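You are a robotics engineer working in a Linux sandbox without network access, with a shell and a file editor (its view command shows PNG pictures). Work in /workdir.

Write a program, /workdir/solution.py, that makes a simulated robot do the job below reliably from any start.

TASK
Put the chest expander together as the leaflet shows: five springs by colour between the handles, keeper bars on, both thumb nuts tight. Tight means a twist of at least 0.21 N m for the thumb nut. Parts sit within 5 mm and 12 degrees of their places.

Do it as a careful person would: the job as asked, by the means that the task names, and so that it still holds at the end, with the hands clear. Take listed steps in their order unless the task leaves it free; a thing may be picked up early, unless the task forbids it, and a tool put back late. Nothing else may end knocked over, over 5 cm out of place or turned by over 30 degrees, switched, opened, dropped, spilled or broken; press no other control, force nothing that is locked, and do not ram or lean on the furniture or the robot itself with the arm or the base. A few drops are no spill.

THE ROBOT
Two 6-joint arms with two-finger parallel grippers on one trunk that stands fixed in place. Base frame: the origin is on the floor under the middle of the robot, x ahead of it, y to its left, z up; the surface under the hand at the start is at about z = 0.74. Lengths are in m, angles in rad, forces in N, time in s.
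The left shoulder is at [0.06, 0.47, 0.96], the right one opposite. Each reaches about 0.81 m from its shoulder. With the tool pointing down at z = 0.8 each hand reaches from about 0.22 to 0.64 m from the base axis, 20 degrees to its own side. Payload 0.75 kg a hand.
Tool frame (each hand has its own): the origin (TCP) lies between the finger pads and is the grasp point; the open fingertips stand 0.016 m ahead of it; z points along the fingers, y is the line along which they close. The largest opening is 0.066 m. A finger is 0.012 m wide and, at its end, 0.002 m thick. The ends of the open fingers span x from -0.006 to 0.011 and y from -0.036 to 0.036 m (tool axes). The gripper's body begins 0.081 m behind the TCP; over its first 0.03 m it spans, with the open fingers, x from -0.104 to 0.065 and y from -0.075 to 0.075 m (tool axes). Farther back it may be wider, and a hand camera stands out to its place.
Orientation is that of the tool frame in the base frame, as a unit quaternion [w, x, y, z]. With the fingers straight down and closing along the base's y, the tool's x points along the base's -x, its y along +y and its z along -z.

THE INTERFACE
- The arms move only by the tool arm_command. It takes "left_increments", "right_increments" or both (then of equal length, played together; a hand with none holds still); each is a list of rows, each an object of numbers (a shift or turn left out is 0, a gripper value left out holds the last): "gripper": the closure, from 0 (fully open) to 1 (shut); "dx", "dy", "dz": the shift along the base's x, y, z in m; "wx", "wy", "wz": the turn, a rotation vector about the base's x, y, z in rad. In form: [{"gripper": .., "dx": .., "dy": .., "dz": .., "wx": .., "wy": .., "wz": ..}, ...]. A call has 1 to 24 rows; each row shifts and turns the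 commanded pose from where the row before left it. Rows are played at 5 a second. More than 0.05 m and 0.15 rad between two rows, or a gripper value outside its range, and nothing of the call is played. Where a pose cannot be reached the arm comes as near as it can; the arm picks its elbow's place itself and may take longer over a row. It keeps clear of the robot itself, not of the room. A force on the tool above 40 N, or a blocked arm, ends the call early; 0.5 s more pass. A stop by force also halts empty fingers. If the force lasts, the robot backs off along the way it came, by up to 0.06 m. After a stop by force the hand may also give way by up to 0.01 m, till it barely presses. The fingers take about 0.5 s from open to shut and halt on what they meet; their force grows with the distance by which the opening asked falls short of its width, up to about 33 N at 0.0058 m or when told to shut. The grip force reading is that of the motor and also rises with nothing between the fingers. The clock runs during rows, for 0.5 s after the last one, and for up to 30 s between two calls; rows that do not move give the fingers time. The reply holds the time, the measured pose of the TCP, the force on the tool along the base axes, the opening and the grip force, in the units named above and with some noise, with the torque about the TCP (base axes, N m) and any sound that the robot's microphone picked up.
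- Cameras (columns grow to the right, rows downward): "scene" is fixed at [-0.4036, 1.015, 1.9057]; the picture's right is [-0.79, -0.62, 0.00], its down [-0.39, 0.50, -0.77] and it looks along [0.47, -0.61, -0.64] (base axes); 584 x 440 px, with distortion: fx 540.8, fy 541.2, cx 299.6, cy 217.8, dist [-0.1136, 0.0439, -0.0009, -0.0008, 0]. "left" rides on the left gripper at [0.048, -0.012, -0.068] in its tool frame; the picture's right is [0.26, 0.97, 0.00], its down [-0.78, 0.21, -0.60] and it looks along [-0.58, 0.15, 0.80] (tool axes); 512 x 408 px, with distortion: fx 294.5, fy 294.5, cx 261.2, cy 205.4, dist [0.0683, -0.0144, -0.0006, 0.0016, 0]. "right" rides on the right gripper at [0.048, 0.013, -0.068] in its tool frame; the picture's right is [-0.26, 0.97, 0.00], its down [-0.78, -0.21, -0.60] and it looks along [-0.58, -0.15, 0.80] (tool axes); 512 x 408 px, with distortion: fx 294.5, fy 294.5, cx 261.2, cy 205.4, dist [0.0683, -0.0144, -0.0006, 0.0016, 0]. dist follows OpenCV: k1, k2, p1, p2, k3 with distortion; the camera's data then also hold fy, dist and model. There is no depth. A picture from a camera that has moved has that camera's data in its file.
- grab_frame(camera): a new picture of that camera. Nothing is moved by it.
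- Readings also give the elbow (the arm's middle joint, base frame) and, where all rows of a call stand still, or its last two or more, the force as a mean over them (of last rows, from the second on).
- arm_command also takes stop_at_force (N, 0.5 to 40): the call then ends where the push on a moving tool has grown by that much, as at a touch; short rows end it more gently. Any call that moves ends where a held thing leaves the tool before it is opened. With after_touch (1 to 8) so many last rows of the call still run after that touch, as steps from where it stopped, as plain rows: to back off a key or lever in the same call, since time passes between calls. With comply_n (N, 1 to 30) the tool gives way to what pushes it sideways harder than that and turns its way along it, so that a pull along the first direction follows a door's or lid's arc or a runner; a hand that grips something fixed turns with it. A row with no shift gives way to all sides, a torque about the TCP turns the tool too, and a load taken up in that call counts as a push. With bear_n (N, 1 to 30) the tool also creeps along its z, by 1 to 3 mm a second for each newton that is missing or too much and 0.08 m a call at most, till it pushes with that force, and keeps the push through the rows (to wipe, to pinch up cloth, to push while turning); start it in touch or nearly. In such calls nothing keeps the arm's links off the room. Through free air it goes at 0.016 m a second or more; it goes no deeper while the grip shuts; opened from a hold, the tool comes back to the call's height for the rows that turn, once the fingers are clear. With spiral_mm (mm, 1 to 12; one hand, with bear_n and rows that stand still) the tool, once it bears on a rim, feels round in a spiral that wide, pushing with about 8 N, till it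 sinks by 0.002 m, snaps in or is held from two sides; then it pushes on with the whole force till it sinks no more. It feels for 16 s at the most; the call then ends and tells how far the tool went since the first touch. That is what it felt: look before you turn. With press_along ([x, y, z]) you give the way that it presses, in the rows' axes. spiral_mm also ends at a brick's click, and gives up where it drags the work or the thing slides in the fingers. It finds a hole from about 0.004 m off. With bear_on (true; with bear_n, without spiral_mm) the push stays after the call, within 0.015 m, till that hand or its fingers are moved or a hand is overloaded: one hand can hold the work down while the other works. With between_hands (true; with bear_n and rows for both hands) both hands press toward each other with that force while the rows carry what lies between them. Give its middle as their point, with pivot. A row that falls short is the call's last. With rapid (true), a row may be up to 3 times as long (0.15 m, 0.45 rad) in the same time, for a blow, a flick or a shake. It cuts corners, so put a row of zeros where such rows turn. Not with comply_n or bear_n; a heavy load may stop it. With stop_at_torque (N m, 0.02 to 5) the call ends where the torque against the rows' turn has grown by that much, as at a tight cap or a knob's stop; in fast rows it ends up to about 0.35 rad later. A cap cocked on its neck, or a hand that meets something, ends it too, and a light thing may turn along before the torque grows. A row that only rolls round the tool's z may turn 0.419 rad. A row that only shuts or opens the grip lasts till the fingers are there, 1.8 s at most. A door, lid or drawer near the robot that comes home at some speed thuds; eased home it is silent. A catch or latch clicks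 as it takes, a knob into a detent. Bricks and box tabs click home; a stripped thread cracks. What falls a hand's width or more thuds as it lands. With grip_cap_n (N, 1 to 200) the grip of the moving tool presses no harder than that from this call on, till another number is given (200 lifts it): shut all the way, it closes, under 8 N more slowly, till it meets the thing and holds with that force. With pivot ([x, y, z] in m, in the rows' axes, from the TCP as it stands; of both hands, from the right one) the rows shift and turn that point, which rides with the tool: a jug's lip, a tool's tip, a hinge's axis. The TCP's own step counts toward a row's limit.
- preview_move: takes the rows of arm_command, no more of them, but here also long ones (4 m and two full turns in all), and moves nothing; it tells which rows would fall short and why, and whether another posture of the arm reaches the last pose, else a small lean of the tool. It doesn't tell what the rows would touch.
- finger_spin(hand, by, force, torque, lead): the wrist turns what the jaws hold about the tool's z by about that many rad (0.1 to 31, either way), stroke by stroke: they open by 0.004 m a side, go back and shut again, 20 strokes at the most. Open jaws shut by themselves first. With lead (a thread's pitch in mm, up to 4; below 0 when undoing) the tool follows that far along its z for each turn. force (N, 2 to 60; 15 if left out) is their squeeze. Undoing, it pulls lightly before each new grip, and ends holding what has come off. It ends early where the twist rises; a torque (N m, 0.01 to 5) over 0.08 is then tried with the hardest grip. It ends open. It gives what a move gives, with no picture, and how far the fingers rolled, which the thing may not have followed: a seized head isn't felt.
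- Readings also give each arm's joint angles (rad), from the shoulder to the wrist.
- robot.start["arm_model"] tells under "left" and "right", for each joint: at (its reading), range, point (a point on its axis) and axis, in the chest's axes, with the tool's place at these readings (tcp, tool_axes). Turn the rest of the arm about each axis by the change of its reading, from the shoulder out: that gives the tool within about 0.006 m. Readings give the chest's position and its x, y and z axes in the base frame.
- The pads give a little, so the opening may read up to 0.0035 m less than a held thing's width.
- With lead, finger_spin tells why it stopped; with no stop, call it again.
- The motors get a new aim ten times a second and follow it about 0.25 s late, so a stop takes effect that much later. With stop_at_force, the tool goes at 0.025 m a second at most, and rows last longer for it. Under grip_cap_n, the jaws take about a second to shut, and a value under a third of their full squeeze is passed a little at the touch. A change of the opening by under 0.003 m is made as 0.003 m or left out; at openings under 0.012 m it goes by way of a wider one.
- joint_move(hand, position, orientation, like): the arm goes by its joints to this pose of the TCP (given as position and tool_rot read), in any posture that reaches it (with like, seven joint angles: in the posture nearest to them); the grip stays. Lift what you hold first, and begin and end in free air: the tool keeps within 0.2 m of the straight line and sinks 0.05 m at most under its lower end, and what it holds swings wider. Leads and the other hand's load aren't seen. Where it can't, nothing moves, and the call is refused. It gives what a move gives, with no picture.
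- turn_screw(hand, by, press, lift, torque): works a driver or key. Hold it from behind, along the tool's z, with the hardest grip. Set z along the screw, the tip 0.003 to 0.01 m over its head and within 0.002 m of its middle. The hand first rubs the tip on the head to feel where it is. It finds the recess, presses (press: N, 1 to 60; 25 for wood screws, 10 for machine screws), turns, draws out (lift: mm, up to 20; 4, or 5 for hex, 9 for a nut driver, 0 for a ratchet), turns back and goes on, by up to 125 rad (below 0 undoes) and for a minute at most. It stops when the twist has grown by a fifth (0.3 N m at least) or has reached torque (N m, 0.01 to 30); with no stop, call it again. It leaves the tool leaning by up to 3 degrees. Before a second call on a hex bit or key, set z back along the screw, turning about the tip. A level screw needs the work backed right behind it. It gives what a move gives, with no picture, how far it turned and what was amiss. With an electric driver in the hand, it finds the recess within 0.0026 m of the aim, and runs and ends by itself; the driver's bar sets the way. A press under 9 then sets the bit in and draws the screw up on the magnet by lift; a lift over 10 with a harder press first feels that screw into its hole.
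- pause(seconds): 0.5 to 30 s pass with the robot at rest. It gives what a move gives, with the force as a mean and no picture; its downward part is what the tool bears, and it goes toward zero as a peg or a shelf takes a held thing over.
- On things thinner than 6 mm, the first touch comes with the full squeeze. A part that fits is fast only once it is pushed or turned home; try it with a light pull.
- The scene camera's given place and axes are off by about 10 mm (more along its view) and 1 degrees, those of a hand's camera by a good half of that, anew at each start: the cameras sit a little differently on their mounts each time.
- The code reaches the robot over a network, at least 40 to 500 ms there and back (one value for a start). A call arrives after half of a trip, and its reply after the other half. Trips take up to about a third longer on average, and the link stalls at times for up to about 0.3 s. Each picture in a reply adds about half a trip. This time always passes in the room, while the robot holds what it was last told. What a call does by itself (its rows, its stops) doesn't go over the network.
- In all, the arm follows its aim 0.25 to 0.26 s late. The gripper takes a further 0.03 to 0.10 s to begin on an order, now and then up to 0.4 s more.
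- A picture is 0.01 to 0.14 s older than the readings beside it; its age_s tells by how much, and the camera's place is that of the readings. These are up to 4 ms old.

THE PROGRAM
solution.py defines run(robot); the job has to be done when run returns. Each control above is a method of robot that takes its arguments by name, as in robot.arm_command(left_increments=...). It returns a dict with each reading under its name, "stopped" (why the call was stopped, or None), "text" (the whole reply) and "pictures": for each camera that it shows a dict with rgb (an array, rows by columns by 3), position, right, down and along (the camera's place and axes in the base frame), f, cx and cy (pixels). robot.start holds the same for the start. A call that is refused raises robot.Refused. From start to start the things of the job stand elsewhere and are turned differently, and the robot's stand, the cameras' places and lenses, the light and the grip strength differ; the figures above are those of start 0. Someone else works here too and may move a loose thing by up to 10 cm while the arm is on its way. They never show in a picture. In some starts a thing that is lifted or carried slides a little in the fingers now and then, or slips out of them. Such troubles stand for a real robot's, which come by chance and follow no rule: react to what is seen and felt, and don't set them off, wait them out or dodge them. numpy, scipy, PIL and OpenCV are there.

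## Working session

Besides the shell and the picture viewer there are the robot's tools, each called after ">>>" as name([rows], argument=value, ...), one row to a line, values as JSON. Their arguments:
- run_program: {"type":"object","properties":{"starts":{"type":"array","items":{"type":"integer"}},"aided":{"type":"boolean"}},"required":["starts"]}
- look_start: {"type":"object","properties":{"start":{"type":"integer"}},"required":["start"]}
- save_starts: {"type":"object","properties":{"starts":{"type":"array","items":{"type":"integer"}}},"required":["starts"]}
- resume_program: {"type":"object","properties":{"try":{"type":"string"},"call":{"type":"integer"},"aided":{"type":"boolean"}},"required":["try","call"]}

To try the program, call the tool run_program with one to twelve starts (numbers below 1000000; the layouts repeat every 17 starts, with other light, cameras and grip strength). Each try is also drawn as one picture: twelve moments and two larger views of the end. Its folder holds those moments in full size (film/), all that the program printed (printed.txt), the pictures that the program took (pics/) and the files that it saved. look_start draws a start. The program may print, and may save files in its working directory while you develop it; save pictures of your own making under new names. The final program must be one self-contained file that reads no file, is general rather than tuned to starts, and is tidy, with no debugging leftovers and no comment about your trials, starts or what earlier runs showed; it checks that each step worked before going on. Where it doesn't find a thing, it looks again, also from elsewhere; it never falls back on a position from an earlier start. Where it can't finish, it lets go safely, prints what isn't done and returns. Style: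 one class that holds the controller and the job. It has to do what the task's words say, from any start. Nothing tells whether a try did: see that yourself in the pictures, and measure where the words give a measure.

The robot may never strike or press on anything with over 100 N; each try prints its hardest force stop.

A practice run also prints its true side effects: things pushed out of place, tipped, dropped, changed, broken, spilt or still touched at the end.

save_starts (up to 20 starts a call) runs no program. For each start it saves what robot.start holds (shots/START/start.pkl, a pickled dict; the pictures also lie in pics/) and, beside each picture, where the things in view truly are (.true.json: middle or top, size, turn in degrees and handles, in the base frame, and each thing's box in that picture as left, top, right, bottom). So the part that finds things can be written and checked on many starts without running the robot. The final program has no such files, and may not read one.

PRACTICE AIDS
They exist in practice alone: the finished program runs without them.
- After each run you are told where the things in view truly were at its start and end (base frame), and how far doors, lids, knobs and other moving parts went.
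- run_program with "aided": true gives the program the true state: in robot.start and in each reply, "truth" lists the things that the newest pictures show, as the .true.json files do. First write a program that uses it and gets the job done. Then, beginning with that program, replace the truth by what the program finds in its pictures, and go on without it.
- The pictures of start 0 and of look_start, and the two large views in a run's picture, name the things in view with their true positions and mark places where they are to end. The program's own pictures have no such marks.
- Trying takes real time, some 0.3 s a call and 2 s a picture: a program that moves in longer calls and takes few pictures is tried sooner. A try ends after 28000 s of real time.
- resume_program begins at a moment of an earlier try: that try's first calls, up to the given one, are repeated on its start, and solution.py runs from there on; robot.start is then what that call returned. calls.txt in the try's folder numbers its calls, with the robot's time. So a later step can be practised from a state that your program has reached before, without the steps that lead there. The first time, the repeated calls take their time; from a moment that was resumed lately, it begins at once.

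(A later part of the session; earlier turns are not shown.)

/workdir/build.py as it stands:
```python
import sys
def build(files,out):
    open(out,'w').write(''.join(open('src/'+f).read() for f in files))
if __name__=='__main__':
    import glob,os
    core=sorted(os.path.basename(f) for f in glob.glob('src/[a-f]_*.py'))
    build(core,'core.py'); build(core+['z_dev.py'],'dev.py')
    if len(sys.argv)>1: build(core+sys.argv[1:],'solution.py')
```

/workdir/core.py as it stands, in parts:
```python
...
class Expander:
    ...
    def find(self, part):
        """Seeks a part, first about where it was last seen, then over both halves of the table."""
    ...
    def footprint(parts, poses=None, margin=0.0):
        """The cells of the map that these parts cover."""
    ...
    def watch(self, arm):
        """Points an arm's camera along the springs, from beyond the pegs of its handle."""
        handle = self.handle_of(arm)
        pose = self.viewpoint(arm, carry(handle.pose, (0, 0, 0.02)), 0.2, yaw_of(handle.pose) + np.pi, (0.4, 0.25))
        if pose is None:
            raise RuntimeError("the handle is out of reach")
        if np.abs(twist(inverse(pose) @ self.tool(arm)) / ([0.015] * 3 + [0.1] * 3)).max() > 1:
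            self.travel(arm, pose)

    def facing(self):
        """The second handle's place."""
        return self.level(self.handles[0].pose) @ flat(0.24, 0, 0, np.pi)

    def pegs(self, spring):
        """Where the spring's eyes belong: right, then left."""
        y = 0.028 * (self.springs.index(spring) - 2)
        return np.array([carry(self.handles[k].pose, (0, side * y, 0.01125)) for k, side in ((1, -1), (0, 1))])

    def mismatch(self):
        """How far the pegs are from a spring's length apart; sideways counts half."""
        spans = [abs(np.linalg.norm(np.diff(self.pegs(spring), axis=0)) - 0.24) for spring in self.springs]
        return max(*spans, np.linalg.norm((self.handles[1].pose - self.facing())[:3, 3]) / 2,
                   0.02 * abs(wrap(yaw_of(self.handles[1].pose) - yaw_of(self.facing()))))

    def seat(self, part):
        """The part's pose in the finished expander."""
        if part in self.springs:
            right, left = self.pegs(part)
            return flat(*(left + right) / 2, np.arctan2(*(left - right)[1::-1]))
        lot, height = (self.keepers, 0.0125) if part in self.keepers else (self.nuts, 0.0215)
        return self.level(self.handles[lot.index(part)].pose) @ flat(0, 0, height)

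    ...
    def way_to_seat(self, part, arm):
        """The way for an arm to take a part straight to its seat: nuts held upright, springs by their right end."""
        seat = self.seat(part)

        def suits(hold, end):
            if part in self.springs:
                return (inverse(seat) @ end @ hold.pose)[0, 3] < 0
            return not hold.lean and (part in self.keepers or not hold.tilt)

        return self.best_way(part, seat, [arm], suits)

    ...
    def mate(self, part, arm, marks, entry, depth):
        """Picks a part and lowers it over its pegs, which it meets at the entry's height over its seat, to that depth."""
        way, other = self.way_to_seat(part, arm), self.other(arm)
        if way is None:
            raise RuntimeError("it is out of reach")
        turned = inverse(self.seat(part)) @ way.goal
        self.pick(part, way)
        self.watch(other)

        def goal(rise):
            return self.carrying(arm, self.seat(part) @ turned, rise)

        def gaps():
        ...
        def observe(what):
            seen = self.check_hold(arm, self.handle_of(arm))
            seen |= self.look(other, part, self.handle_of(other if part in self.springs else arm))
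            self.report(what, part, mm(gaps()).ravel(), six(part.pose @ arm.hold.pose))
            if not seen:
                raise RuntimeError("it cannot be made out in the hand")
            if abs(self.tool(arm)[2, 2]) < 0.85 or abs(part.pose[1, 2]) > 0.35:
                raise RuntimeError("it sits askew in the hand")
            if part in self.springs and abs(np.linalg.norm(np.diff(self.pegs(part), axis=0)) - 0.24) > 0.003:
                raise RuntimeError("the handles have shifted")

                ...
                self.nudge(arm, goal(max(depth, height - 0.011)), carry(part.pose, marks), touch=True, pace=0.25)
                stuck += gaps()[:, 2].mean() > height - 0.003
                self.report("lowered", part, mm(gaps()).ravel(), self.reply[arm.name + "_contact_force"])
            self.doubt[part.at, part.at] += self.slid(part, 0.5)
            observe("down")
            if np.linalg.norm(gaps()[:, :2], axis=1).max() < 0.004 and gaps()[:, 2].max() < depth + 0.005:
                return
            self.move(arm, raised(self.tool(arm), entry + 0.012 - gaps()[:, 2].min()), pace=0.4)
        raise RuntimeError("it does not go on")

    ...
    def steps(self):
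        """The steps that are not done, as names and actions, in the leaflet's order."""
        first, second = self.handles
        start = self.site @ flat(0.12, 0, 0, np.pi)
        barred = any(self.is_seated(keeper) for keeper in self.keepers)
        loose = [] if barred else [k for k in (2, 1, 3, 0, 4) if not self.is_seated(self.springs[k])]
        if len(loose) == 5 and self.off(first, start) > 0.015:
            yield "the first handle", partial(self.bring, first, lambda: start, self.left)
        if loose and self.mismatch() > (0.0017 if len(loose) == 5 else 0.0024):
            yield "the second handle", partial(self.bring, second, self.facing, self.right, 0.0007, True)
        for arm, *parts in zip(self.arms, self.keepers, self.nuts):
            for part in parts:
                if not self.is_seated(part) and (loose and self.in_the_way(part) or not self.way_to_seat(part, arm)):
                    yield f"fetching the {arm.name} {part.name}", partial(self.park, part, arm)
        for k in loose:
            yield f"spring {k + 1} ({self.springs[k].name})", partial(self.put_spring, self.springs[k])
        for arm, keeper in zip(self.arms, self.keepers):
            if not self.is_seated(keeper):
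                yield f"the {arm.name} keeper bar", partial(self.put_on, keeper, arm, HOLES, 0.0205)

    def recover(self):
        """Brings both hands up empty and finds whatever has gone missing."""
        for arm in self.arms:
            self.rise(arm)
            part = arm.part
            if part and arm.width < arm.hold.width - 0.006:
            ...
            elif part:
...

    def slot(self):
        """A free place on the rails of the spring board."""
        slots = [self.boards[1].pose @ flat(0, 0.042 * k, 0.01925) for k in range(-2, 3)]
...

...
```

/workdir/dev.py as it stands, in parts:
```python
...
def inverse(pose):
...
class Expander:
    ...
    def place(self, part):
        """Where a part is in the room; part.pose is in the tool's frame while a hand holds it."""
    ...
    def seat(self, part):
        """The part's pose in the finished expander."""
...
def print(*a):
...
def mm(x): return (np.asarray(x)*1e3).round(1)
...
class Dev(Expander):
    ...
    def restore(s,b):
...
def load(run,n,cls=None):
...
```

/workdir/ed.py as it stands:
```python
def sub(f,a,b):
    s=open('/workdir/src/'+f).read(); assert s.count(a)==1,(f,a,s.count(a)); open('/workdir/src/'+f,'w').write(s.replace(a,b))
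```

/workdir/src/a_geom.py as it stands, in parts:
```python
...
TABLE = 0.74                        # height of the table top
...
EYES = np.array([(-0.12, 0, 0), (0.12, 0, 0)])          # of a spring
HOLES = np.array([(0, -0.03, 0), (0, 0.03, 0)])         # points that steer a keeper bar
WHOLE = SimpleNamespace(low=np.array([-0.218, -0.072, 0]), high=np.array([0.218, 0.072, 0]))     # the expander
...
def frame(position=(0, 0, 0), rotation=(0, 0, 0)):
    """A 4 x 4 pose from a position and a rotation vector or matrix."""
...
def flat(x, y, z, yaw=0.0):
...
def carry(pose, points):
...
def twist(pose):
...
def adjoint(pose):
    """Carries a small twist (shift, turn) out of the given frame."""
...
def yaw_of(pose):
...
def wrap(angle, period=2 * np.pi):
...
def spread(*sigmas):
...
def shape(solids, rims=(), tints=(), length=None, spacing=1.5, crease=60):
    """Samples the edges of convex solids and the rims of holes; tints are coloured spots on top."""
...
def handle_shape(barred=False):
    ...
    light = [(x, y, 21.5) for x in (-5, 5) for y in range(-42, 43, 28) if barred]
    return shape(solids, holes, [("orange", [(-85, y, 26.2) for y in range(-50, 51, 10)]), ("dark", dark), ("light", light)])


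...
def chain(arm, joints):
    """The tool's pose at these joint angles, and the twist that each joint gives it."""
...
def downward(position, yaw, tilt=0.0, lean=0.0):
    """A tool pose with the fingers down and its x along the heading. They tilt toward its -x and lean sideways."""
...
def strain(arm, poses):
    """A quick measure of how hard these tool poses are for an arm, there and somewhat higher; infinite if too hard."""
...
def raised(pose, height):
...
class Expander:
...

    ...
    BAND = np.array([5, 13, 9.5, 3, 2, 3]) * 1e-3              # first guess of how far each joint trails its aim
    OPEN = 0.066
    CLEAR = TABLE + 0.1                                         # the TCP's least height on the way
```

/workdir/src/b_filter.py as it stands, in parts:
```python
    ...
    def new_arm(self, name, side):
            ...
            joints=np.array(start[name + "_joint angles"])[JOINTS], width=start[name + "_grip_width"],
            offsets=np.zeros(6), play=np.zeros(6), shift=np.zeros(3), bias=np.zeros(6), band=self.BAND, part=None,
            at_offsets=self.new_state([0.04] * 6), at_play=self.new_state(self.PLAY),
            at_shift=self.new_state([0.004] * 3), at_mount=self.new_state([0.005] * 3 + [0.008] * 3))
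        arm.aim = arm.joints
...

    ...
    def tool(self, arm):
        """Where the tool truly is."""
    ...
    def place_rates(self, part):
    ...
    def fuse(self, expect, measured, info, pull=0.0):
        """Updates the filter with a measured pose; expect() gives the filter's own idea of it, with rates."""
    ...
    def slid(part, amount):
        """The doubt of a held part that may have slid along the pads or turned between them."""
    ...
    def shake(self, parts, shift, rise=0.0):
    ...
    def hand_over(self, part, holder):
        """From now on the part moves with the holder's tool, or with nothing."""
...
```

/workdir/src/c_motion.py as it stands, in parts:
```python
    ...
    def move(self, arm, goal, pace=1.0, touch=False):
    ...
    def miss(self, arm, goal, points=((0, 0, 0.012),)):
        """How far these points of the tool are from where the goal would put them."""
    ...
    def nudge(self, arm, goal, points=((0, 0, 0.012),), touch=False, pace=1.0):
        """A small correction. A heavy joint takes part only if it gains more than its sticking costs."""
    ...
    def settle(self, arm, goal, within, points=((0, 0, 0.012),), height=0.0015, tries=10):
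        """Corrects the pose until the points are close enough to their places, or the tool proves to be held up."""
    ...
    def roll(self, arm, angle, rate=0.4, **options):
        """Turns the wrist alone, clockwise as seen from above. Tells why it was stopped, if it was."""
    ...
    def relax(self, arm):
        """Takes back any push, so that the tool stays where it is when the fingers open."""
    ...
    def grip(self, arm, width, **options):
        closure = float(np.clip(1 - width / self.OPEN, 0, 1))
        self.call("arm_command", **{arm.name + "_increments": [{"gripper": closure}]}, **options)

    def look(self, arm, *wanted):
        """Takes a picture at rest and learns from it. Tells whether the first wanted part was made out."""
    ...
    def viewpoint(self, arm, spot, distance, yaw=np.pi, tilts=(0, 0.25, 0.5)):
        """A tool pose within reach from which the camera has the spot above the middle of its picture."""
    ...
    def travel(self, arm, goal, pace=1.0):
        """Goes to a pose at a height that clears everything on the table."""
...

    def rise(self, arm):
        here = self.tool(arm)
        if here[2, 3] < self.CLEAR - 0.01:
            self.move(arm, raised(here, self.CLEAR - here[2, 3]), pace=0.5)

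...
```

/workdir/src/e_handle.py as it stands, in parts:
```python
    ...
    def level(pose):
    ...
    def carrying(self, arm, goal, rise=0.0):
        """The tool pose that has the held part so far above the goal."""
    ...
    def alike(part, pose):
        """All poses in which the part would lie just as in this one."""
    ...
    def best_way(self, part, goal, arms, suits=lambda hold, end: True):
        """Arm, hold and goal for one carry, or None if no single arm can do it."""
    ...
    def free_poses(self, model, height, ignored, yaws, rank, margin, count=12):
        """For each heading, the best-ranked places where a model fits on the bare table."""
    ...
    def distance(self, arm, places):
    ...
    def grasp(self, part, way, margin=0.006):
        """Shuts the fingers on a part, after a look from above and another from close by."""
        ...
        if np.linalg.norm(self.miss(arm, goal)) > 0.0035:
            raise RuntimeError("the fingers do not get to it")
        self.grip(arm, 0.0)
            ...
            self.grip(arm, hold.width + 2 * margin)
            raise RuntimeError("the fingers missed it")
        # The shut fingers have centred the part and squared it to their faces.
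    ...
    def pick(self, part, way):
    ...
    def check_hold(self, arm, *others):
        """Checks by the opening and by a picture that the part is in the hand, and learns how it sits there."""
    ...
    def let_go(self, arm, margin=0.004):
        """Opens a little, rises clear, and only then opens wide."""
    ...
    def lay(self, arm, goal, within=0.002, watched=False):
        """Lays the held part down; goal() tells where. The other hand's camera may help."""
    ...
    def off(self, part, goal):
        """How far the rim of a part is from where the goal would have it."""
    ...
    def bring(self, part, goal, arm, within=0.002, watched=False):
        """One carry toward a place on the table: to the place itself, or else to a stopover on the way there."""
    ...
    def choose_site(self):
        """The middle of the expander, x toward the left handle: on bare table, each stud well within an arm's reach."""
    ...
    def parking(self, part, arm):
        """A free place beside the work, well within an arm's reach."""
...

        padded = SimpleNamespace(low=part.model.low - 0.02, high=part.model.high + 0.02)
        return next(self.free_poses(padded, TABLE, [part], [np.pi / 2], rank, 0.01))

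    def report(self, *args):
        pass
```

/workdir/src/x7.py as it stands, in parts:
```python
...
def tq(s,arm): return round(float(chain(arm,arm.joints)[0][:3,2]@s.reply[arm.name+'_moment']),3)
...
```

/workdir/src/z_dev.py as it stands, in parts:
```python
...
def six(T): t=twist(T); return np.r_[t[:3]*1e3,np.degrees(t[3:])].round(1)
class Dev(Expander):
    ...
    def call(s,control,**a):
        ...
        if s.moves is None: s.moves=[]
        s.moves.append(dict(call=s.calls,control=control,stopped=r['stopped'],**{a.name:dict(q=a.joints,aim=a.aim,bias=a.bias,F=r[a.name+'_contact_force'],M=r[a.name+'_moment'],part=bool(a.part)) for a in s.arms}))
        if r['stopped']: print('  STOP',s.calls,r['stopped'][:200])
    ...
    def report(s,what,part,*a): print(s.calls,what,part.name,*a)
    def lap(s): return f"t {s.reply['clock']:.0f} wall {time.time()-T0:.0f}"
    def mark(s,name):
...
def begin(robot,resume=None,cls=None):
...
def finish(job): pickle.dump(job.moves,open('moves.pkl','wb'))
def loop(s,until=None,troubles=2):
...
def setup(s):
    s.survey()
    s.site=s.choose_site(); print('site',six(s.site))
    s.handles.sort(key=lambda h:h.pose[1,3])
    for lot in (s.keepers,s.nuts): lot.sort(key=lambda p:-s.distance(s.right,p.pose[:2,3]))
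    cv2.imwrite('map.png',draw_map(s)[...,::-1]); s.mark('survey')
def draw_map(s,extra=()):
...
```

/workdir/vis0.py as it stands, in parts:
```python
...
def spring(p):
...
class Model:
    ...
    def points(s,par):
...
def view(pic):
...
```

```bash
cd /workdir; cat > /tmp/a.py <<'E'
import pickle,numpy as np
from dev import *
s,v=load('runs/016_start0',623) if False else (None,None)
d=pickle.load(open('runs/016_start0/L0623.pkl','rb')); s=Dev(SimpleNamespace(start=pickle.load(open('runs/016_start0/start.pkl','rb'))))
s.restore(d['state'])
m=pickle.load(open('runs/016_start0/moves.pkl','rb'))
arm=s.left; nut=arm.part
def pos(q):
    arm.joints=q; return mm((inverse(s.seat(nut))@s.place(nut))[:3,3])
for r in m:
    if r.get('h')=='left' and abs(pos(r['q'])[2])<31 and np.abs(pos(r['q'])[:2]).max()<10:
        print('from',pos(r['q0']),'target',pos(r['target']),'got',pos(r['q']),'dq',mm(r['target']-r['q0']),'err',mm(r['q']-r['target']),r['a'])
E
cp /tmp/a.py t11.py; OMP_NUM_THREADS=1 python3 t11.py | head -40
```

```text
from [ 0.4 -0.5 29.1] target [-0.5 -0.2 18.4] got [ 0.5 -1.1 19.4] dq [ -0.5  12.5  15.8  -2.4 -33.6  -2.8] err [ 1.5 -1.5 -0.8  2.4  1.6 -4.2] (0.5, False)
from [ 0.5 -1.1 19.4] target [-0.5 -0.3 14.4] got [-0.8  0.1 14.3] dq [ 0.   9.7  0.  -6.4 -7.1  7.6] err [ 0.   0.3  0.  -2.6  0.1  3.4] (1.0, False)
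from [-1.1 -0.2 13.3] target [-0.  -0.1 13.3] got [-0.3 -0.9 13.3] dq [ 0.   0.   0.   3.3 -4.2 -3.8] err [0.  0.  0.  2.7 3.2 3.8] (1.0, False)
from [-0.3 -0.9 13.3] target [-0.  -0.1 13.3] got [ 2.   0.8 13.3] dq [ 0.   0.   0.  -2.7 -3.2 -3.8] err [ 0.   0.   0.   2.7 -9.8 -1.2] (1.0, False)
from [ 2.   0.8 13.3] target [-0.1 -0.1 13.3] got [ 0.7 -0.2 12.7] dq [ 0.   0.   0.  -2.7 10.   1.3] err [ 0.   0.   2.   2.7 -6.  -1.3] (1.0, False)
from [ 0.7 -0.2 12.7] target [-0.1 -0.1 14.7] got [-1.6 -2.  14.8] dq [ 0.  -3.9  0.  -2.7  6.1  1.3] err [ 0.  -0.1  0.   2.7 10.9 -1.3] (1.0, False)
from [-1.6 -2.  14.8] target [-0.1 -0.2 14.8] got [ 2.1  0.9 17.4] dq [  0.    0.    0.   -2.7 -10.6   1.2] err [ 0.  -5.   0.   2.7 -6.4 -1.2] (1.0, False)
from [ 2.1  0.9 17.4] target [-0.1 -0.2 14.7] got [-1.5  0.3 14.8] dq [ 0.   5.2  0.  -2.7  6.3  1.3] err [ 0.  -0.2  0.  -6.3  3.7 -0.3] (1.0, False)
from [-1.5  0.3 14.8] target [-0.1 -0.2 14.8] got [-0.9 -0.4 14.8] dq [ 0.   0.   0.   6.4 -3.5  0.3] err [ 0.   0.   0.  -1.4  3.5  1.7] (1.0, False)
from [-0.9 -0.4 14.8] target [-0.1 -0.2 14.8] got [-0.1 -1.5 14.8] dq [ 0.   0.   0.   1.4 -3.5 -1.7] err [ 0.   0.   0.   5.6  3.5 -0.3] (1.0, False)
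from [-0.1 -1.5 14.8] target [-0.1 -0.2 14.8] got [ 0.6  1.4 14.3] dq [ 0.   0.   0.  -5.6 -3.5  0.3] err [  0.    0.    2.   -4.4 -10.5   1.7] (1.0, False)
from [ 0.6  1.4 14.3] target [-0.1 -0.2 14.3] got [-0.4 -0.5 14.3] dq [ 0.   0.   0.   4.4  7.3 -1.7] err [ 0.   0.   0.   0.6  1.7 -0.3] (1.0, False)
from [-0.4 -0.5 14.3] target [-0.2 -0.3  5.1] got [ 2.1  0.9 12.2] dq [  0.   17.8   0.   -0.6 -16.9   0.4] err [  0.  -13.8   0.    2.6   0.9  -0.4] (0.25, True)
from [ 2.1  0.9 12.2] target [-0.2 -0.2  5.1] got [ 2.3  1.  12.8] dq [ 0.  13.8  0.  -2.6 -1.   0.4] err [  0.  -13.8  -2.    2.6   3.   -0.4] (0.25, True)
from [ 2.3  1.  12.8] target [-0.2 -0.2  5.1] got [ 2.6  1.3 13.3] dq [ 0.  14.8  0.  -2.6 -0.5  0.4] err [  0.  -13.8  -4.    2.6   4.5  -0.4] (0.25, True)
from [ 2.6  1.3 13.3] target [-0.2 -0.2  5.1] got [ 2.3  1.  12.3] dq [ 0.  15.9  0.  -2.6  0.4  0.4] err [  0.  -13.9   0.    2.6  -0.4  -0.4] (0.25, True)
from [ 2.3  1.1 12. ] target [ 2.3  1.  23.5] got [ 2.2 -0.2 22.6] dq [ -0.  -19.7  -5.    0.   25.3  -0. ] err [ 0.   0.7  2.   5.  -0.3  0. ] (0.4, False)
from [ 3.4  1.2 24.7] target [-0.2 -0.1 18.2] got [-0.7 -0.  16.8] dq [-1.6  7.4 10.1 -1.8 -6.1 -2.5] err [-1.4 -0.4  5.9  1.8 -7.9 -4.5] (0.5, False)
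from [-0.7 -0.  16.8] target [-0.2 -0.1 14.2] got [-1.  -0.3 13.2] dq [ 0.   5.2  0.   1.8 -5.7  1.5] err [ 0.   1.8  0.  -1.8  1.7  5.5] (1.0, False)
from [-1.  -0.3 13.2] target [-0.2 -0.1 13.2] got [ 0.8 -0.1 13.2] dq [ 0.   0.   0.   1.8 -3.3 -5.5] err [ 0.   0.   0.   3.2 -3.7  0.5] (1.0, False)
from [ 0.8 -0.1 13.2] target [-0.2 -0.1 13.2] got [-0.  -0.5 13.2] dq [ 0.   0.   0.  -3.3  3.6 -0.5] err [0.  0.  0.  2.3 0.4 0.5] (1.0, False)
from [-0.  -0.5 13.2] target [ 0.  -0.3  4.8] got [ 0.3  0.3 11.7] dq [  0.   16.6   0.   -0.9 -15.2  -1.1] err [  0.  -13.6   0.   -1.1   9.2   1.1] (0.25, True)
from [ 0.3  0.3 11.7] target [ 0.  -0.3  4.8] got [ 0.9  0.7 12.2] dq [ 0.  13.5  0.   1.1 -9.2 -1.1] err [  0.  -13.5  -2.   -1.1   9.2   1.1] (0.25, True)
from [ 0.9  0.7 12.2] target [ 0.  -0.3  4.8] got [ 0.9  0.7 12.2] dq [ 0.  14.6  0.   1.1 -6.8 -1.1] err [  0.  -14.6   0.   -1.1   6.8   1.1] (0.25, True)
from [ 0.9  0.7 12.2] target [ 0.  -0.3  4.8] got [-0.3 -0.2  7.6] dq [ 0.  14.6  0.   1.1 -6.8 -1.1] err [ 0.  -5.6  0.  -1.1  5.8  1.1] (0.25, True)
from [ 3.1 11.1  8.1] target [ 4.9 10.4  7.9] got [4.  9.8 8. ] dq [-13.4   0.    0.   43.3  -5.2 -37.3] err [  6.4   0.    0.  -17.3   5.2  16.3] (1.0, False)
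from [ 5.  11.6  8.5] target [ 2.7 10.4  8.6] got [0.5 9.7 8.1] dq [ 0.   0.   0.  -2.8 11.6 -1.9] err [ 0.   0.   2.  -4.2  6.4 -2.1] (1.0, False)
```

```bash
cd /workdir; cp -r src /workdir/tmp/src_0805; cat > /tmp/e.py <<'E'
from ed import sub
sub('a_geom.py','''    return shape(solids, holes, [("orange", [(-85, y, 26.2) for y in range(-50, 51, 10)]), ("dark", dark), ("light", light)])
''','''    orange = [(-85, y, 26.2) for y in range(-50, 51, 10)]
    model = shape(solids, holes, [("orange", orange), ("dark", dark), ("light", light)])
    if barred:
        model.weights[(model.points[:, 2] > 0.012) & (model.points[:, 0] > -0.0102)] = 0.15     # the keeper has play
    return model
''')
sub('b_filter.py','''band=self.BAND, part=None,
''','''band=self.BAND,
            part=None, shut=False, tight=False,
''')
sub('c_motion.py','''        closure = float(np.clip(1 - width / self.OPEN, 0, 1))
''','''        closure, arm.shut = float(np.clip(1 - width / self.OPEN, 0, 1)), width == 0
''')
sub('c_motion.py','''    def rise(self, arm):
        here = self.tool(arm)
''','''    def release(self, arm):
        """Opens the fingers round something that stays where it is."""
        self.relax(arm)
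        self.grip(arm, 0.048, grip_cap_n=200)

    def rise(self, arm):
        if arm.shut and not arm.part:
            self.release(arm)
        here = self.tool(arm)
''')
sub('e_handle.py','''        return next(self.free_poses(padded, TABLE, [part], [np.pi / 2], rank, 0.01))

    def report(self, *args):
        pass

''','''        return next(self.free_poses(padded, TABLE, [part], [np.pi / 2], rank, 0.01))
''')
E
python3 /tmp/e.py 2>&1 || PYTHONPATH=/workdir:$PYTHONPATH python3 /tmp/e.py
cat > src/f_job.py <<'E'

    # -------------------------------------------------------------- handles, springs and keepers

    def watch(self, arm):
        """Points an arm's camera along the springs, from beyond the pegs of its handle."""
        handle = arm.handle.pose
        pose = self.viewpoint(arm, carry(handle, (0, 0, 0.02)), 0.2, yaw_of(handle) + np.pi, (0.4, 0.25))
        if pose is None:
            raise RuntimeError("the handle is out of reach")
        if np.abs(twist(inverse(pose) @ self.tool(arm)) / ([0.015] * 3 + [0.1] * 3)).max() > 1:
            self.travel(arm, pose)

    def inspect(self, *parts):
        """Looks at both handles and at these parts from both ends of the expander."""
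        unseen = self.handles + list(parts)
        for arm in self.arms:
            self.watch(arm)
            self.grip(arm, self.OPEN)
            self.look(arm, *self.handles, *parts)
            unseen = [part for part in unseen if id(part) not in self.view.fits]
        self.miss_parts(unseen)

    @staticmethod
    def miss_parts(parts):
        for part in parts:
            part.missing = not part.holder
        if parts:
            raise RuntimeError(f"a {parts[0].name} cannot be made out")

    def facing(self):
        """The second handle's place."""
        return self.level(self.handles[0].pose) @ flat(0.24, 0, 0, np.pi)

    def pegs(self, spring):
        """Where the spring's eyes belong: right, then left."""
        y = 0.028 * (self.springs.index(spring) - 2)
        return np.array([carry(arm.handle.pose, (0, arm.side * y, 0.01125)) for arm in (self.right, self.left)])

    def span(self, spring):
        """By how much the spring's pegs are farther apart than its eyes."""
        return np.linalg.norm(np.diff(self.pegs(spring), axis=0)) - 0.24

    def mismatch(self):
        """How far the pegs are from a spring's length apart; sideways counts half."""
        second, place = self.handles[1].pose, self.facing()
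        return max(*[abs(self.span(spring)) for spring in self.springs], np.linalg.norm((second - place)[:3, 3]) / 2,
                   0.02 * abs(wrap(yaw_of(second) - yaw_of(place))))

    def seat(self, part):
        """The part's pose in the finished expander."""
        if part in self.springs:
            right, left = self.pegs(part)
            return flat(*(left + right) / 2, np.arctan2(*(left - right)[1::-1]))
        lot, height = (self.keepers, 0.0125) if part in self.keepers else (self.nuts, 0.0215)
        return self.level(self.handles[lot.index(part)].pose) @ flat(0, 0, height)

    def is_seated(self, part):
        """Whether a part is on its pegs; a nut may still be high on its stud."""
        if part not in self.parts:
            return True
        if part.pose is None or part.holder:
            return False
        if part in self.springs:
            eyes = carry(part.pose, EYES)
            return min(np.linalg.norm(order - self.pegs(part), axis=1).max() for order in (eyes, eyes[::-1])) < 0.005
        if part in self.nuts:
            x, y, z = (inverse(self.seat(part)) @ part.pose)[:3, 3]
            return np.hypot(x, y) < 0.004 and z < 0.0103
        return self.off(part, self.seat(part)) < 0.004

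    def way_to_seat(self, part, arm):
        """The way for an arm to take a part straight to its seat: nuts held upright, springs by their right end."""
        seat = self.seat(part)

        def suits(hold, end):
            if part in self.springs:
                return (inverse(seat) @ end @ hold.pose)[0, 3] < 0
            return not hold.lean and (part in self.keepers or not hold.tilt)

        return self.best_way(part, seat, [arm], suits)

    def in_the_way(self, part):
        work = self.footprint([SimpleNamespace(model=WHOLE)], [self.site])
        return (self.footprint([part], margin=0.01) & work).any()

    def park(self, part, arm):
        spot = self.parking(part, arm)
        self.bring(part, lambda: spot, arm)

    def mate(self, part, arm, marks, entry, depth):
        """Picks a part and lowers it over its pegs. It meets them at the entry's height over its seat."""
        way, other = self.way_to_seat(part, arm), self.other(arm)
        if way is None:
            raise RuntimeError("it is out of reach")
        turned = inverse(self.seat(part)) @ way.goal
        handles = arm.handle, (other if part in self.springs else arm).handle
        self.pick(part, way)
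        self.watch(other)

        def goal(rise):
            return self.carrying(arm, self.seat(part) @ turned, rise)

        def gaps():
            return carry(self.place(part), marks) - carry(self.seat(part) @ turned, marks)

        def observe(what):
            self.check_hold(arm, handles[0])
            seen = list(self.view.fits)
            self.look(other, part, handles[1])
            self.report(what, part, mm(gaps()).ravel(), six(part.pose @ arm.hold.pose))
            self.miss_parts([thing for thing in (part, *handles) if id(thing) not in seen + list(self.view.fits)])
            if abs(self.tool(arm)[2, 2]) < 0.85 or abs(part.pose[1, 2]) > 0.35:
                raise RuntimeError("it sits askew in the hand")
            if part in self.springs and abs(self.span(part)) > 0.003:
                raise RuntimeError("the handles have shifted")

        self.travel(arm, goal(entry + 0.02), pace=0.6)
        for _ in range(4):
            observe("over")
            self.move(arm, goal(entry + 0.007), pace=0.5)
            for _ in range(3):
                self.settle(arm, goal(entry + 0.003), 0.001, carry(part.pose, marks), tries=6)
                observe("hover")
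                if np.linalg.norm(gaps()[:, :2], axis=1).max() < 0.0017:
                    break
            self.settle(arm, goal(entry + 0.003), 0.0007, carry(part.pose, marks), 0.002)
            for _ in range(8):
                target = max(depth, gaps()[:, 2].mean() - 0.009)
                self.nudge(arm, goal(target), carry(part.pose, marks), touch=True, pace=0.25)
                height = gaps()[:, 2].mean()
                self.report("lowered", part, mm(gaps()).ravel(), self.reply[arm.name + "_contact_force"])
                if height < depth + 0.003:
                    break
                if height > target + 0.004:
                    self.settle(arm, goal(height + 0.002), 0.0007, carry(part.pose, marks), tries=4)
            self.doubt[part.at, part.at] += self.slid(part, 0.5)
            observe("down")
            if np.linalg.norm(gaps()[:, :2], axis=1).max() < 0.004 and gaps()[:, 2].max() < depth + 0.0043:
                return
            self.move(arm, raised(self.tool(arm), entry + 0.012 - gaps()[:, 2].min()), pace=0.4)
        raise RuntimeError("it does not go on")

    def put_on(self, part, arm, marks, entry):
        self.mate(part, arm, marks, entry, 0.002)
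        self.let_go(arm)
        part.missing = not self.look(arm, part, *self.handles)
        self.report("sits", part, six(inverse(self.seat(part)) @ part.pose), self.is_seated(part), mm(self.mismatch()))

    def put_spring(self, spring):
        self.put_on(spring, self.right, EYES, 0.023 if spring is self.springs[2] else 0.012)

    def put_keeper(self, arm):
        """Puts a keeper bar on, if all springs prove to be on. What is then fixed needs no place of its own."""
        if all(keeper in self.parts for keeper in self.keepers):
            self.inspect(*self.springs)
            self.report("inspected", arm.keeper, [self.is_seated(spring) for spring in self.springs])
            if not all(map(self.is_seated, self.springs)):
                raise RuntimeError("a spring is off its pegs")
        if not self.is_seated(arm.keeper):
            self.put_on(arm.keeper, arm, HOLES, 0.0205)
        if arm.keeper.missing or not self.is_seated(arm.keeper):
            raise RuntimeError("it does not lie on its pegs")
        self.parts.remove(arm.keeper)
        arm.handle.model = self.barred
        if self.other(arm).keeper not in self.parts:
            self.table &= ~self.footprint(self.springs, margin=0.02)
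            self.parts = [part for part in self.parts if part not in self.springs]

    # -------------------------------------------------------------------------------- the nuts

    def start_nut(self, arm):
        """Sets a nut on its stud and gives it a first turn while pressing."""
        self.mate(arm.nut, arm, np.zeros((1, 3)), 0.0115, 0.006)
        self.hand_over(arm.nut, None)
        arm.part = None
        self.roll(arm, min(arm.joints[5] + 2.9, 3.0), 0.25, stop_at_torque=0.15)
        self.release(arm)
        self.rise(arm)
        self.shake([arm.handle], 0.002)
        self.shake([arm.nut], 0.002, 0.002)
        arm.nut.missing = not self.look(arm, arm.nut, arm.handle)
        self.report("started", arm.nut, six(inverse(self.seat(arm.nut)) @ arm.nut.pose))

    def steady(self, arm):
        """Holds a handle by its grip, so that the other hand can turn a nut against it."""
        way = self.best_way(arm.handle, arm.handle.pose, [arm], lambda hold, end: not hold.tilt and not hold.lean)
        if way is None:
            raise RuntimeError("the handle is out of reach")
        self.grasp(arm.handle, way)
        self.hand_over(arm.handle, None)
        arm.part = None
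        self.relax(arm)

    def tie(self, arm):
        """Tells the filter that a nut sits upright on its stud. Gives its height over the seat."""
        def expect():
            rates = self.place_rates(arm.nut) - self.place_rates(arm.handle)
            return inverse(arm.handle.pose) @ arm.nut.pose, adjoint(inverse(arm.nut.pose)) @ rates

        pose = expect()[0]
        self.fuse(expect, flat(0, 0, pose[2, 3], yaw_of(pose)), spread(1 / 0.0003, 1 / 0.0003, 0, 1 / 0.01, 1 / 0.01, 0))
        return (arm.nut.pose - self.seat(arm.nut))[2, 3]

    def nut_pose(self, arm, yaw):
        """The tool pose for turning a nut: its axis through the stud, the fingertips clear of the keeper."""
        x, y, z = self.seat(arm.nut)[:3, 3]
        return downward((x, y, max(z, arm.nut.pose[2, 3]) + 0.021), yaw) @ frame((-0.001, 0, 0))

    def see_nut(self, arm):
        """Finds a nut and its handle again after they have been worked on. Gives the nut's height."""
        self.shake([arm.nut], 0.002, 0.0015)
        self.shake([arm.handle], 0.003)
        self.tie(arm)
        self.look(arm, arm.nut, arm.handle)
        self.miss_parts([part for part in (arm.nut, arm.handle) if id(part) not in self.view.fits])
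        return self.tie(arm)

    def take_nut(self, arm, roll, force):
        """Rolls the open hand to this angle, centres it on the nut and shuts it. Gives the nut's height."""
        self.roll(arm, arm.joints[5] - roll)
        height = self.see_nut(arm)
        goal = self.nut_pose(arm, yaw_of(self.tool(arm)))
        self.settle(arm, goal, 0.0012, tries=6)
        self.relax(arm)
        self.report("take", arm.nut, mm(height), mm(self.miss(arm, goal)), six(arm.handle.pose), self.lap())
        if np.linalg.norm(self.miss(arm, goal)) > 0.005:
            raise RuntimeError("the fingers do not get to it")
        self.grip(arm, 0.0, grip_cap_n=force)
        if not 0.021 < arm.width < 0.03:
            raise RuntimeError("the fingers missed it")
        return height

    def leave_nut(self, arm):
        """Opens the fingers. The stud has followed them."""
        self.relax(arm)
        shift = frame((carry(self.tool(arm), (0.001, 0, 0.01)) - arm.nut.pose[:3, 3]) * (1, 1, 0))
        arm.nut.pose, arm.handle.pose = shift @ arm.nut.pose, shift @ arm.handle.pose
        self.grip(arm, 0.048, grip_cap_n=200)

    def run_down(self, arm):
        """Turns a nut stroke by stroke with a light grip until it bears on the keeper."""
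        home = self.level(arm.handle.pose)
        for _ in range(14):
            height = self.take_nut(arm, 2.9, 15)
            aside = carry(inverse(home), self.tool(arm)[:3, 3])[1]
            shift = -aside * home[:3, 1] * (abs(aside) > 0.004) - (0, 0, 0.003 * (height > 0.0068))
            if shift.any():
                self.nudge(arm, frame(shift) @ self.tool(arm), touch=True, pace=0.5)
            stopped = self.roll(arm, arm.joints[5] + 2.9, 0.25, stop_at_torque=0.1)
            self.report("stroke", arm.nut, mm(shift), mm(self.miss(arm, self.nut_pose(arm, 0))), arm.joints[5], arm.width, self.tq(arm))
            self.leave_nut(arm)
            if height < (0.0025 if stopped else 0.0):
                return
        raise RuntimeError("it does not run down")

    def skew(self, arm):
        """How far the other handle's stud lies beside the middle line of an arm's handle."""
        return (inverse(self.level(arm.handle.pose)) @ self.other(arm).handle.pose)[1, 3]

    def square(self, arm, skew):
        """Takes up the play of the eyes, which sets the handles parallel. The first nut to be tight also fixes
        the angle of the springs, so until then the holding hand steers that angle to the given skew."""
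        other = self.other(arm)
        away = -0.008 * other.handle.pose[:3, 0] * (-1 if other.tight else 1)
        for _ in range(2):
            self.nudge(other, frame(away) @ self.tool(other), touch=True, pace=0.4)
            self.report("drawn", arm.nut, mm(carry(inverse(other.handle.pose), self.tool(other)[:3, 3])), mm(self.miss(arm, self.nut_pose(arm, 0))), self.reply[other.name + "_contact_force"], self.reply[arm.name + "_contact_force"])
        for _ in range(0 if other.tight else 5):
            self.shake([other.handle], 0.002)
            self.look(other, other.handle)
            self.see_nut(arm)
            self.report("skew", arm.nut, mm(self.skew(arm)), mm(self.skew(other)), mm(self.span(self.springs[2])))
            if abs(self.skew(arm) - skew) < 0.0012:
                break
            self.roll(other, (skew - self.skew(arm)) / 0.325, 0.03)

    def tighten(self, arm, skew):
        """Backs a nut off, squares the expander and turns the nut in until the twist has risen enough."""
        arm.tight = False
        self.take_nut(arm, 1.3, 200)
        self.roll(arm, -1.3, 0.15)
        self.square(arm, skew)
        for _ in range(4):
            stopped = self.roll(arm, 1.9, 0.08, stop_at_torque=self.TWIST)
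            self.report("tightened", arm.nut, stopped, arm.joints[5], arm.width, self.tq(arm), self.other(arm).joints - self.other(arm).aim, self.reply[self.other(arm).name + "_contact_force"])
            self.leave_nut(arm)
            if stopped and "torque" in stopped:
                arm.tight = self.see_nut(arm) < 0.0025
                return
            self.take_nut(arm, 1.3, 200)

    def fasten(self, arm):
        """Runs a started nut down and tightens it. If that leaves the expander out of square, it tightens anew."""
        other, skew = self.other(arm), 0.0
        for _ in range(3):
            self.steady(other)
            self.see_nut(arm)
            goal = self.nut_pose(arm, yaw_of(arm.handle.pose) + np.pi)
            self.travel(arm, raised(goal, 0.02))
            self.grip(arm, 0.048)
            self.see_nut(arm)
            self.move(arm, raised(self.nut_pose(arm, yaw_of(goal)), 0.003), pace=0.5)
            if not arm.tight:
                self.run_down(arm)
            self.tighten(arm, skew)
            self.rise(other)
            self.rise(arm)
            self.shake(self.handles, 0.003)
            self.inspect(*self.nuts[:arm.tight + other.tight])
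            self.report("square", arm.nut, mm(self.skew(arm)), mm(self.skew(other)), mm(self.span(self.springs[2])), arm.tight)
            if not arm.tight:
                raise RuntimeError("it does not get tight")
            if max(abs(self.skew(arm)), abs(self.skew(other))) < 0.003:
                return
            skew -= 0.7 * self.skew(arm)

    # --------------------------------------------------------------------------------- the job

    def plan(self):
        """Chooses where to build and gives each arm the handle, keeper and nut of its end."""
        self.site = self.choose_site()
        self.handles.sort(key=lambda handle: handle.pose[1, 3])
        for lot in (self.keepers, self.nuts):
            lot.sort(key=lambda part: -self.distance(self.right, part.pose[:2, 3]))
        for arm, handle, keeper, nut in zip(self.arms, self.handles, self.keepers, self.nuts):
            arm.handle, arm.keeper, arm.nut = handle, keeper, nut

    def steps(self):
        """The steps that are not done, as names and actions, in the leaflet's order."""
        first, second = self.handles
        start = self.site @ flat(0.12, 0, 0, np.pi)
        bare = all(keeper in self.parts for keeper in self.keepers)
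        loose = [k for k in (2, 1, 3, 0, 4) if bare and not self.is_seated(self.springs[k])]
        if len(loose) == 5 and self.off(first, start) > 0.015:
            yield "the first handle", partial(self.bring, first, lambda: start, self.left)
        if loose and self.mismatch() > (0.0017 if len(loose) == 5 else 0.0024):
            yield "the second handle", partial(self.bring, second, self.facing, self.right, 0.0007, True)
        for arm in self.arms:
            for part in (arm.keeper, arm.nut):
                if not self.is_seated(part) and (loose and self.in_the_way(part) or not self.way_to_seat(part, arm)):
                    yield f"fetching the {arm.name} {part.name}", partial(self.park, part, arm)
        for k in loose:
            yield f"spring {k + 1} ({self.springs[k].name})", partial(self.put_spring, self.springs[k])
        for arm in self.arms:
            if arm.keeper in self.parts:
                yield f"the {arm.name} keeper bar", partial(self.put_keeper, arm)
        for arm in self.arms:
            if not arm.tight and not self.is_seated(arm.nut):
                yield f"putting on the {arm.name} thumb nut", partial(self.start_nut, arm)
            if not arm.tight:
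                yield f"tightening the {arm.name} thumb nut", partial(self.fasten, arm)

    def recover(self):
        """Brings both hands up empty and finds whatever has gone missing."""
        for arm in self.arms:
            self.rise(arm)
            part = arm.part
            if part and arm.width < arm.hold.width - 0.006:
                self.hand_over(part, None)
                arm.part, part.missing = None, True
            elif part:
                home = self.slot() if part in self.springs else part.home
                home = min(self.alike(part, home), key=lambda pose: strain(arm, self.carrying(arm, pose)))
                self.lay(arm, lambda: home)
            if arm.width < self.OPEN - 0.004:
                self.grip(arm, self.OPEN)
        for part in self.parts:
            if part.pose is None or part.missing:
                self.find(part)

    def slot(self):
        """A free place on the rails of the spring board."""
        slots = [self.boards[1].pose @ flat(0, 0.042 * k, 0.01925) for k in range(-2, 3)]
        others = np.array([spring.pose[:3, 3] for spring in self.springs if spring.pose is not None and not spring.holder])
        return max(slots, key=lambda slot: np.linalg.norm(others - slot[:3, 3], axis=1).min())
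E
cat > /tmp/e.py <<'E'
import sys; sys.path.insert(0,'/workdir')
from ed import sub
sub('a_geom.py','''    OPEN = 0.066
''','''    OPEN = 0.066
    TWIST = 0.24                                                # N m at which tightening stops; the stop lags a little
''')
sub('z_dev.py','''    def lap(s):''','''    def tq(s,arm): return round(-float(chain(arm,arm.joints)[0][:3,2]@s.reply[arm.name+'_moment']),3)
    def lap(s):''')
sub('z_dev.py','''    s.site=s.choose_site(); print('site',six(s.site))
    s.handles.sort(key=lambda h:h.pose[1,3])
    for lot in (s.keepers,s.nuts): lot.sort(key=lambda p:-s.distance(s.right,p.pose[:2,3]))
''','''    s.plan(); print('site',six(s.site))
''')
E
python3 /tmp/e.py; grep -n "handle_of" src/[a-f]_*.py; git -C /workdir status 2>/dev/null | head -1; grep -n "barred\|tight\|shut=" src/[a-e]_*.py | head -20
```

```text
src/a_geom.py:130:def handle_shape(barred=False):
src/a_geom.py:135:    if barred:
src/a_geom.py:139:    holes = [lathe(2, (0, y, 0), [(21.5, 3.32)], 16) for y in (-56, -28, 28, 56) if barred]
src/a_geom.py:145:    light = [(x, y, 21.5) for x in (-5, 5) for y in range(-42, 43, 28) if barred]
src/a_geom.py:148:    if barred:
src/a_geom.py:471:    TWIST = 0.24                                                # N m at which tightening stops; the stop lags a little
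src/b_filter.py:12:        self.barred = handle_shape(barred=True)
src/b_filter.py:13:        self.barred.holds = [hold for hold in handle.holds if hold.round]
src/b_filter.py:44:            part=None, shut=False, tight=False,
```

```bash
cd /workdir; cat > /tmp/e.py <<'E'
import sys; sys.path.insert(0,'/workdir')
from ed import sub
sub('f_job.py','''        handles = arm.handle, (other if part in self.springs else arm).handle
''','''        handles, seen = (arm.handle, (other if part in self.springs else arm).handle), set()
''')
sub('f_job.py','''            self.check_hold(arm, handles[0])
            seen = list(self.view.fits)
            self.look(other, part, handles[1])
            self.report(what, part, mm(gaps()).ravel(), six(part.pose @ arm.hold.pose))
            self.miss_parts([thing for thing in (part, *handles) if id(thing) not in seen + list(self.view.fits)])
''','''            seen.discard(id(part))
            self.check_hold(arm, handles[0])
            seen.update(self.view.fits)
            self.look(other, part, handles[1])
            seen.update(self.view.fits)
            self.report(what, part, mm(gaps()).ravel(), six(part.pose @ arm.hold.pose))
            self.miss_parts([thing for thing in (part, *handles) if id(thing) not in seen])
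''')
sub('f_job.py','''        home = self.level(arm.handle.pose)
''','''        home, low = self.level(arm.handle.pose), 0
''')
sub('f_job.py','''            if height < (0.0025 if stopped else 0.0):
                return
''','''            low += height < 0.002
            if stopped and height < 0.003 or low > 2:
                return
''')
sub('f_job.py','''            self.steady(other)
            self.see_nut(arm)
''','''            self.steady(other)
''')
sub('f_job.py','''            self.shake(self.handles, 0.003)
            self.inspect(*self.nuts[:arm.tight + other.tight])
''','''            self.shake([*self.handles, arm.nut], 0.003)
            self.tie(arm)
            self.inspect()
''')
E
python3 /tmp/e.py
cat > src/x8.py <<'E'
def tr(s,arm):
    r=s.robot.grab_frame(camera=arm.name); s.calls+=1
    print('     T',[(t['name'][-3:],t['centre'],t['yaw']) for t in r.get('truth',[]) if 'handle' in t['name'] or 'keeper' in t['name'] or 'nut' in t['name']])
def run(robot):
    s=begin(robot,'/workdir/runs/014_start0/M_end.pkl'); s.keep=True
    pickle.dump(s.start0,open('start.pkl','wb'))
    for arm, handle, keeper, nut in zip(s.arms, s.handles, s.keepers, s.nuts):
        arm.handle, arm.keeper, arm.nut, arm.shut, arm.tight = handle, keeper, nut, False, False
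    try:
        loop(s,troubles=1); s.mark('end'); tr(s,s.left); tr(s,s.right)
    except Exception: traceback.print_exc()
    finish(s)
E
python3 build.py z_dev.py x8.py; OMP_NUM_THREADS=1 python3 -c "
from dev import *
d=pickle.load(open('runs/014_start0/M_end.pkl','rb')); s=Dev(SimpleNamespace(start=d['start'])); s.restore(d['state'])
print([p.name for p in s.parts], s.barred is s._models[-1], len(s._models))
for arm, handle, keeper, nut in zip(s.arms, s.handles, s.keepers, s.nuts):
    arm.handle, arm.keeper, arm.nut, arm.shut, arm.tight = handle, keeper, nut, False, False
import builtins
builtins.print([n for n,a in s.steps()])
"
```

```text
['beige board', 'dark board', 'handle', 'handle', 'red spring', 'blue spring', 'blue spring', 'yellow spring', 'yellow spring', 'keeper bar', 'keeper bar', 'thumb nut', 'thumb nut'] True 14
['the left keeper bar', 'the right keeper bar', 'putting on the left thumb nut', 'tightening the left thumb nut', 'putting on the right thumb nut', 'tightening the right thumb nut']
```

>>> resume_program(try="014_start0", call=593, aided=true)

```text
start 0: the program ran to its end; ended at 1662 s after 361 calls; force stops 0; side effects: none; picture: runs/020_start0/film.png
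truly, at the start (base frame, m): expander handle middle [0.5, 0.074, 0.756], turned -95.0 degrees; expander handle middle [0.44, 0.247, 0.764], turned 82.0 degrees; yellow expander spring middle [0.476, -0.382, 0.759], turned -8.0 degrees; blue expander spring middle [0.482, -0.341, 0.759], turned -8.0 degrees; red expander spring middle [0.458, -0.507, 0.759], turned -8.0 degrees; blue expander spring middle [0.464, -0.465, 0.759], turned -8.0 degrees; yellow expander spring middle [0.47, -0.424, 0.759], turned -8.0 degrees; keeper bar middle [0.548, 0.274, 0.752], turned -4.0 degrees; keeper bar middle [0.603, 0.271, 0.752], turned -4.0 degrees; thumb nut middle [0.394, 0.358, 0.755], turned -94.0 degrees; thumb nut middle [0.475, 0.368, 0.755], turned -136.0 degrees; expander parts board middle [0.488, 0.279, 0.744], turned -94.0 degrees; expander spring board middle [0.47, -0.424, 0.749], turned -98.0 degrees
truly, at the end (base frame, m): expander handle middle [0.333, 0.071, 0.756], turned -89.0 degrees; expander handle middle [0.341, -0.256, 0.758], turned 93.0 degrees; yellow expander spring middle [0.393, -0.092, 0.752], turned 91.0 degrees; blue expander spring middle [0.365, -0.093, 0.752], turned 91.0 degrees; red expander spring middle [0.337, -0.094, 0.752], turned 91.0 degrees; blue expander spring middle [0.309, -0.094, 0.752], turned 91.0 degrees; yellow expander spring middle [0.28, -0.095, 0.752], turned 91.0 degrees; keeper bar middle [0.339, -0.214, 0.758], turned -87.0 degrees; keeper bar middle [0.333, 0.028, 0.758], turned 91.0 degrees; thumb nut middle [0.437, -0.639, 0.747], turned 140.0 degrees; thumb nut middle [0.334, 0.028, 0.77], turned 164.0 degrees; expander spring board middle [0.47, -0.429, 0.749], turned -97.0 degrees; expander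 parts board middle [0.488, 0.279, 0.744], turned -94.0 degrees; expander leaflet middle [0.772, -0.053, 0.873], turned -90.0 degrees
```

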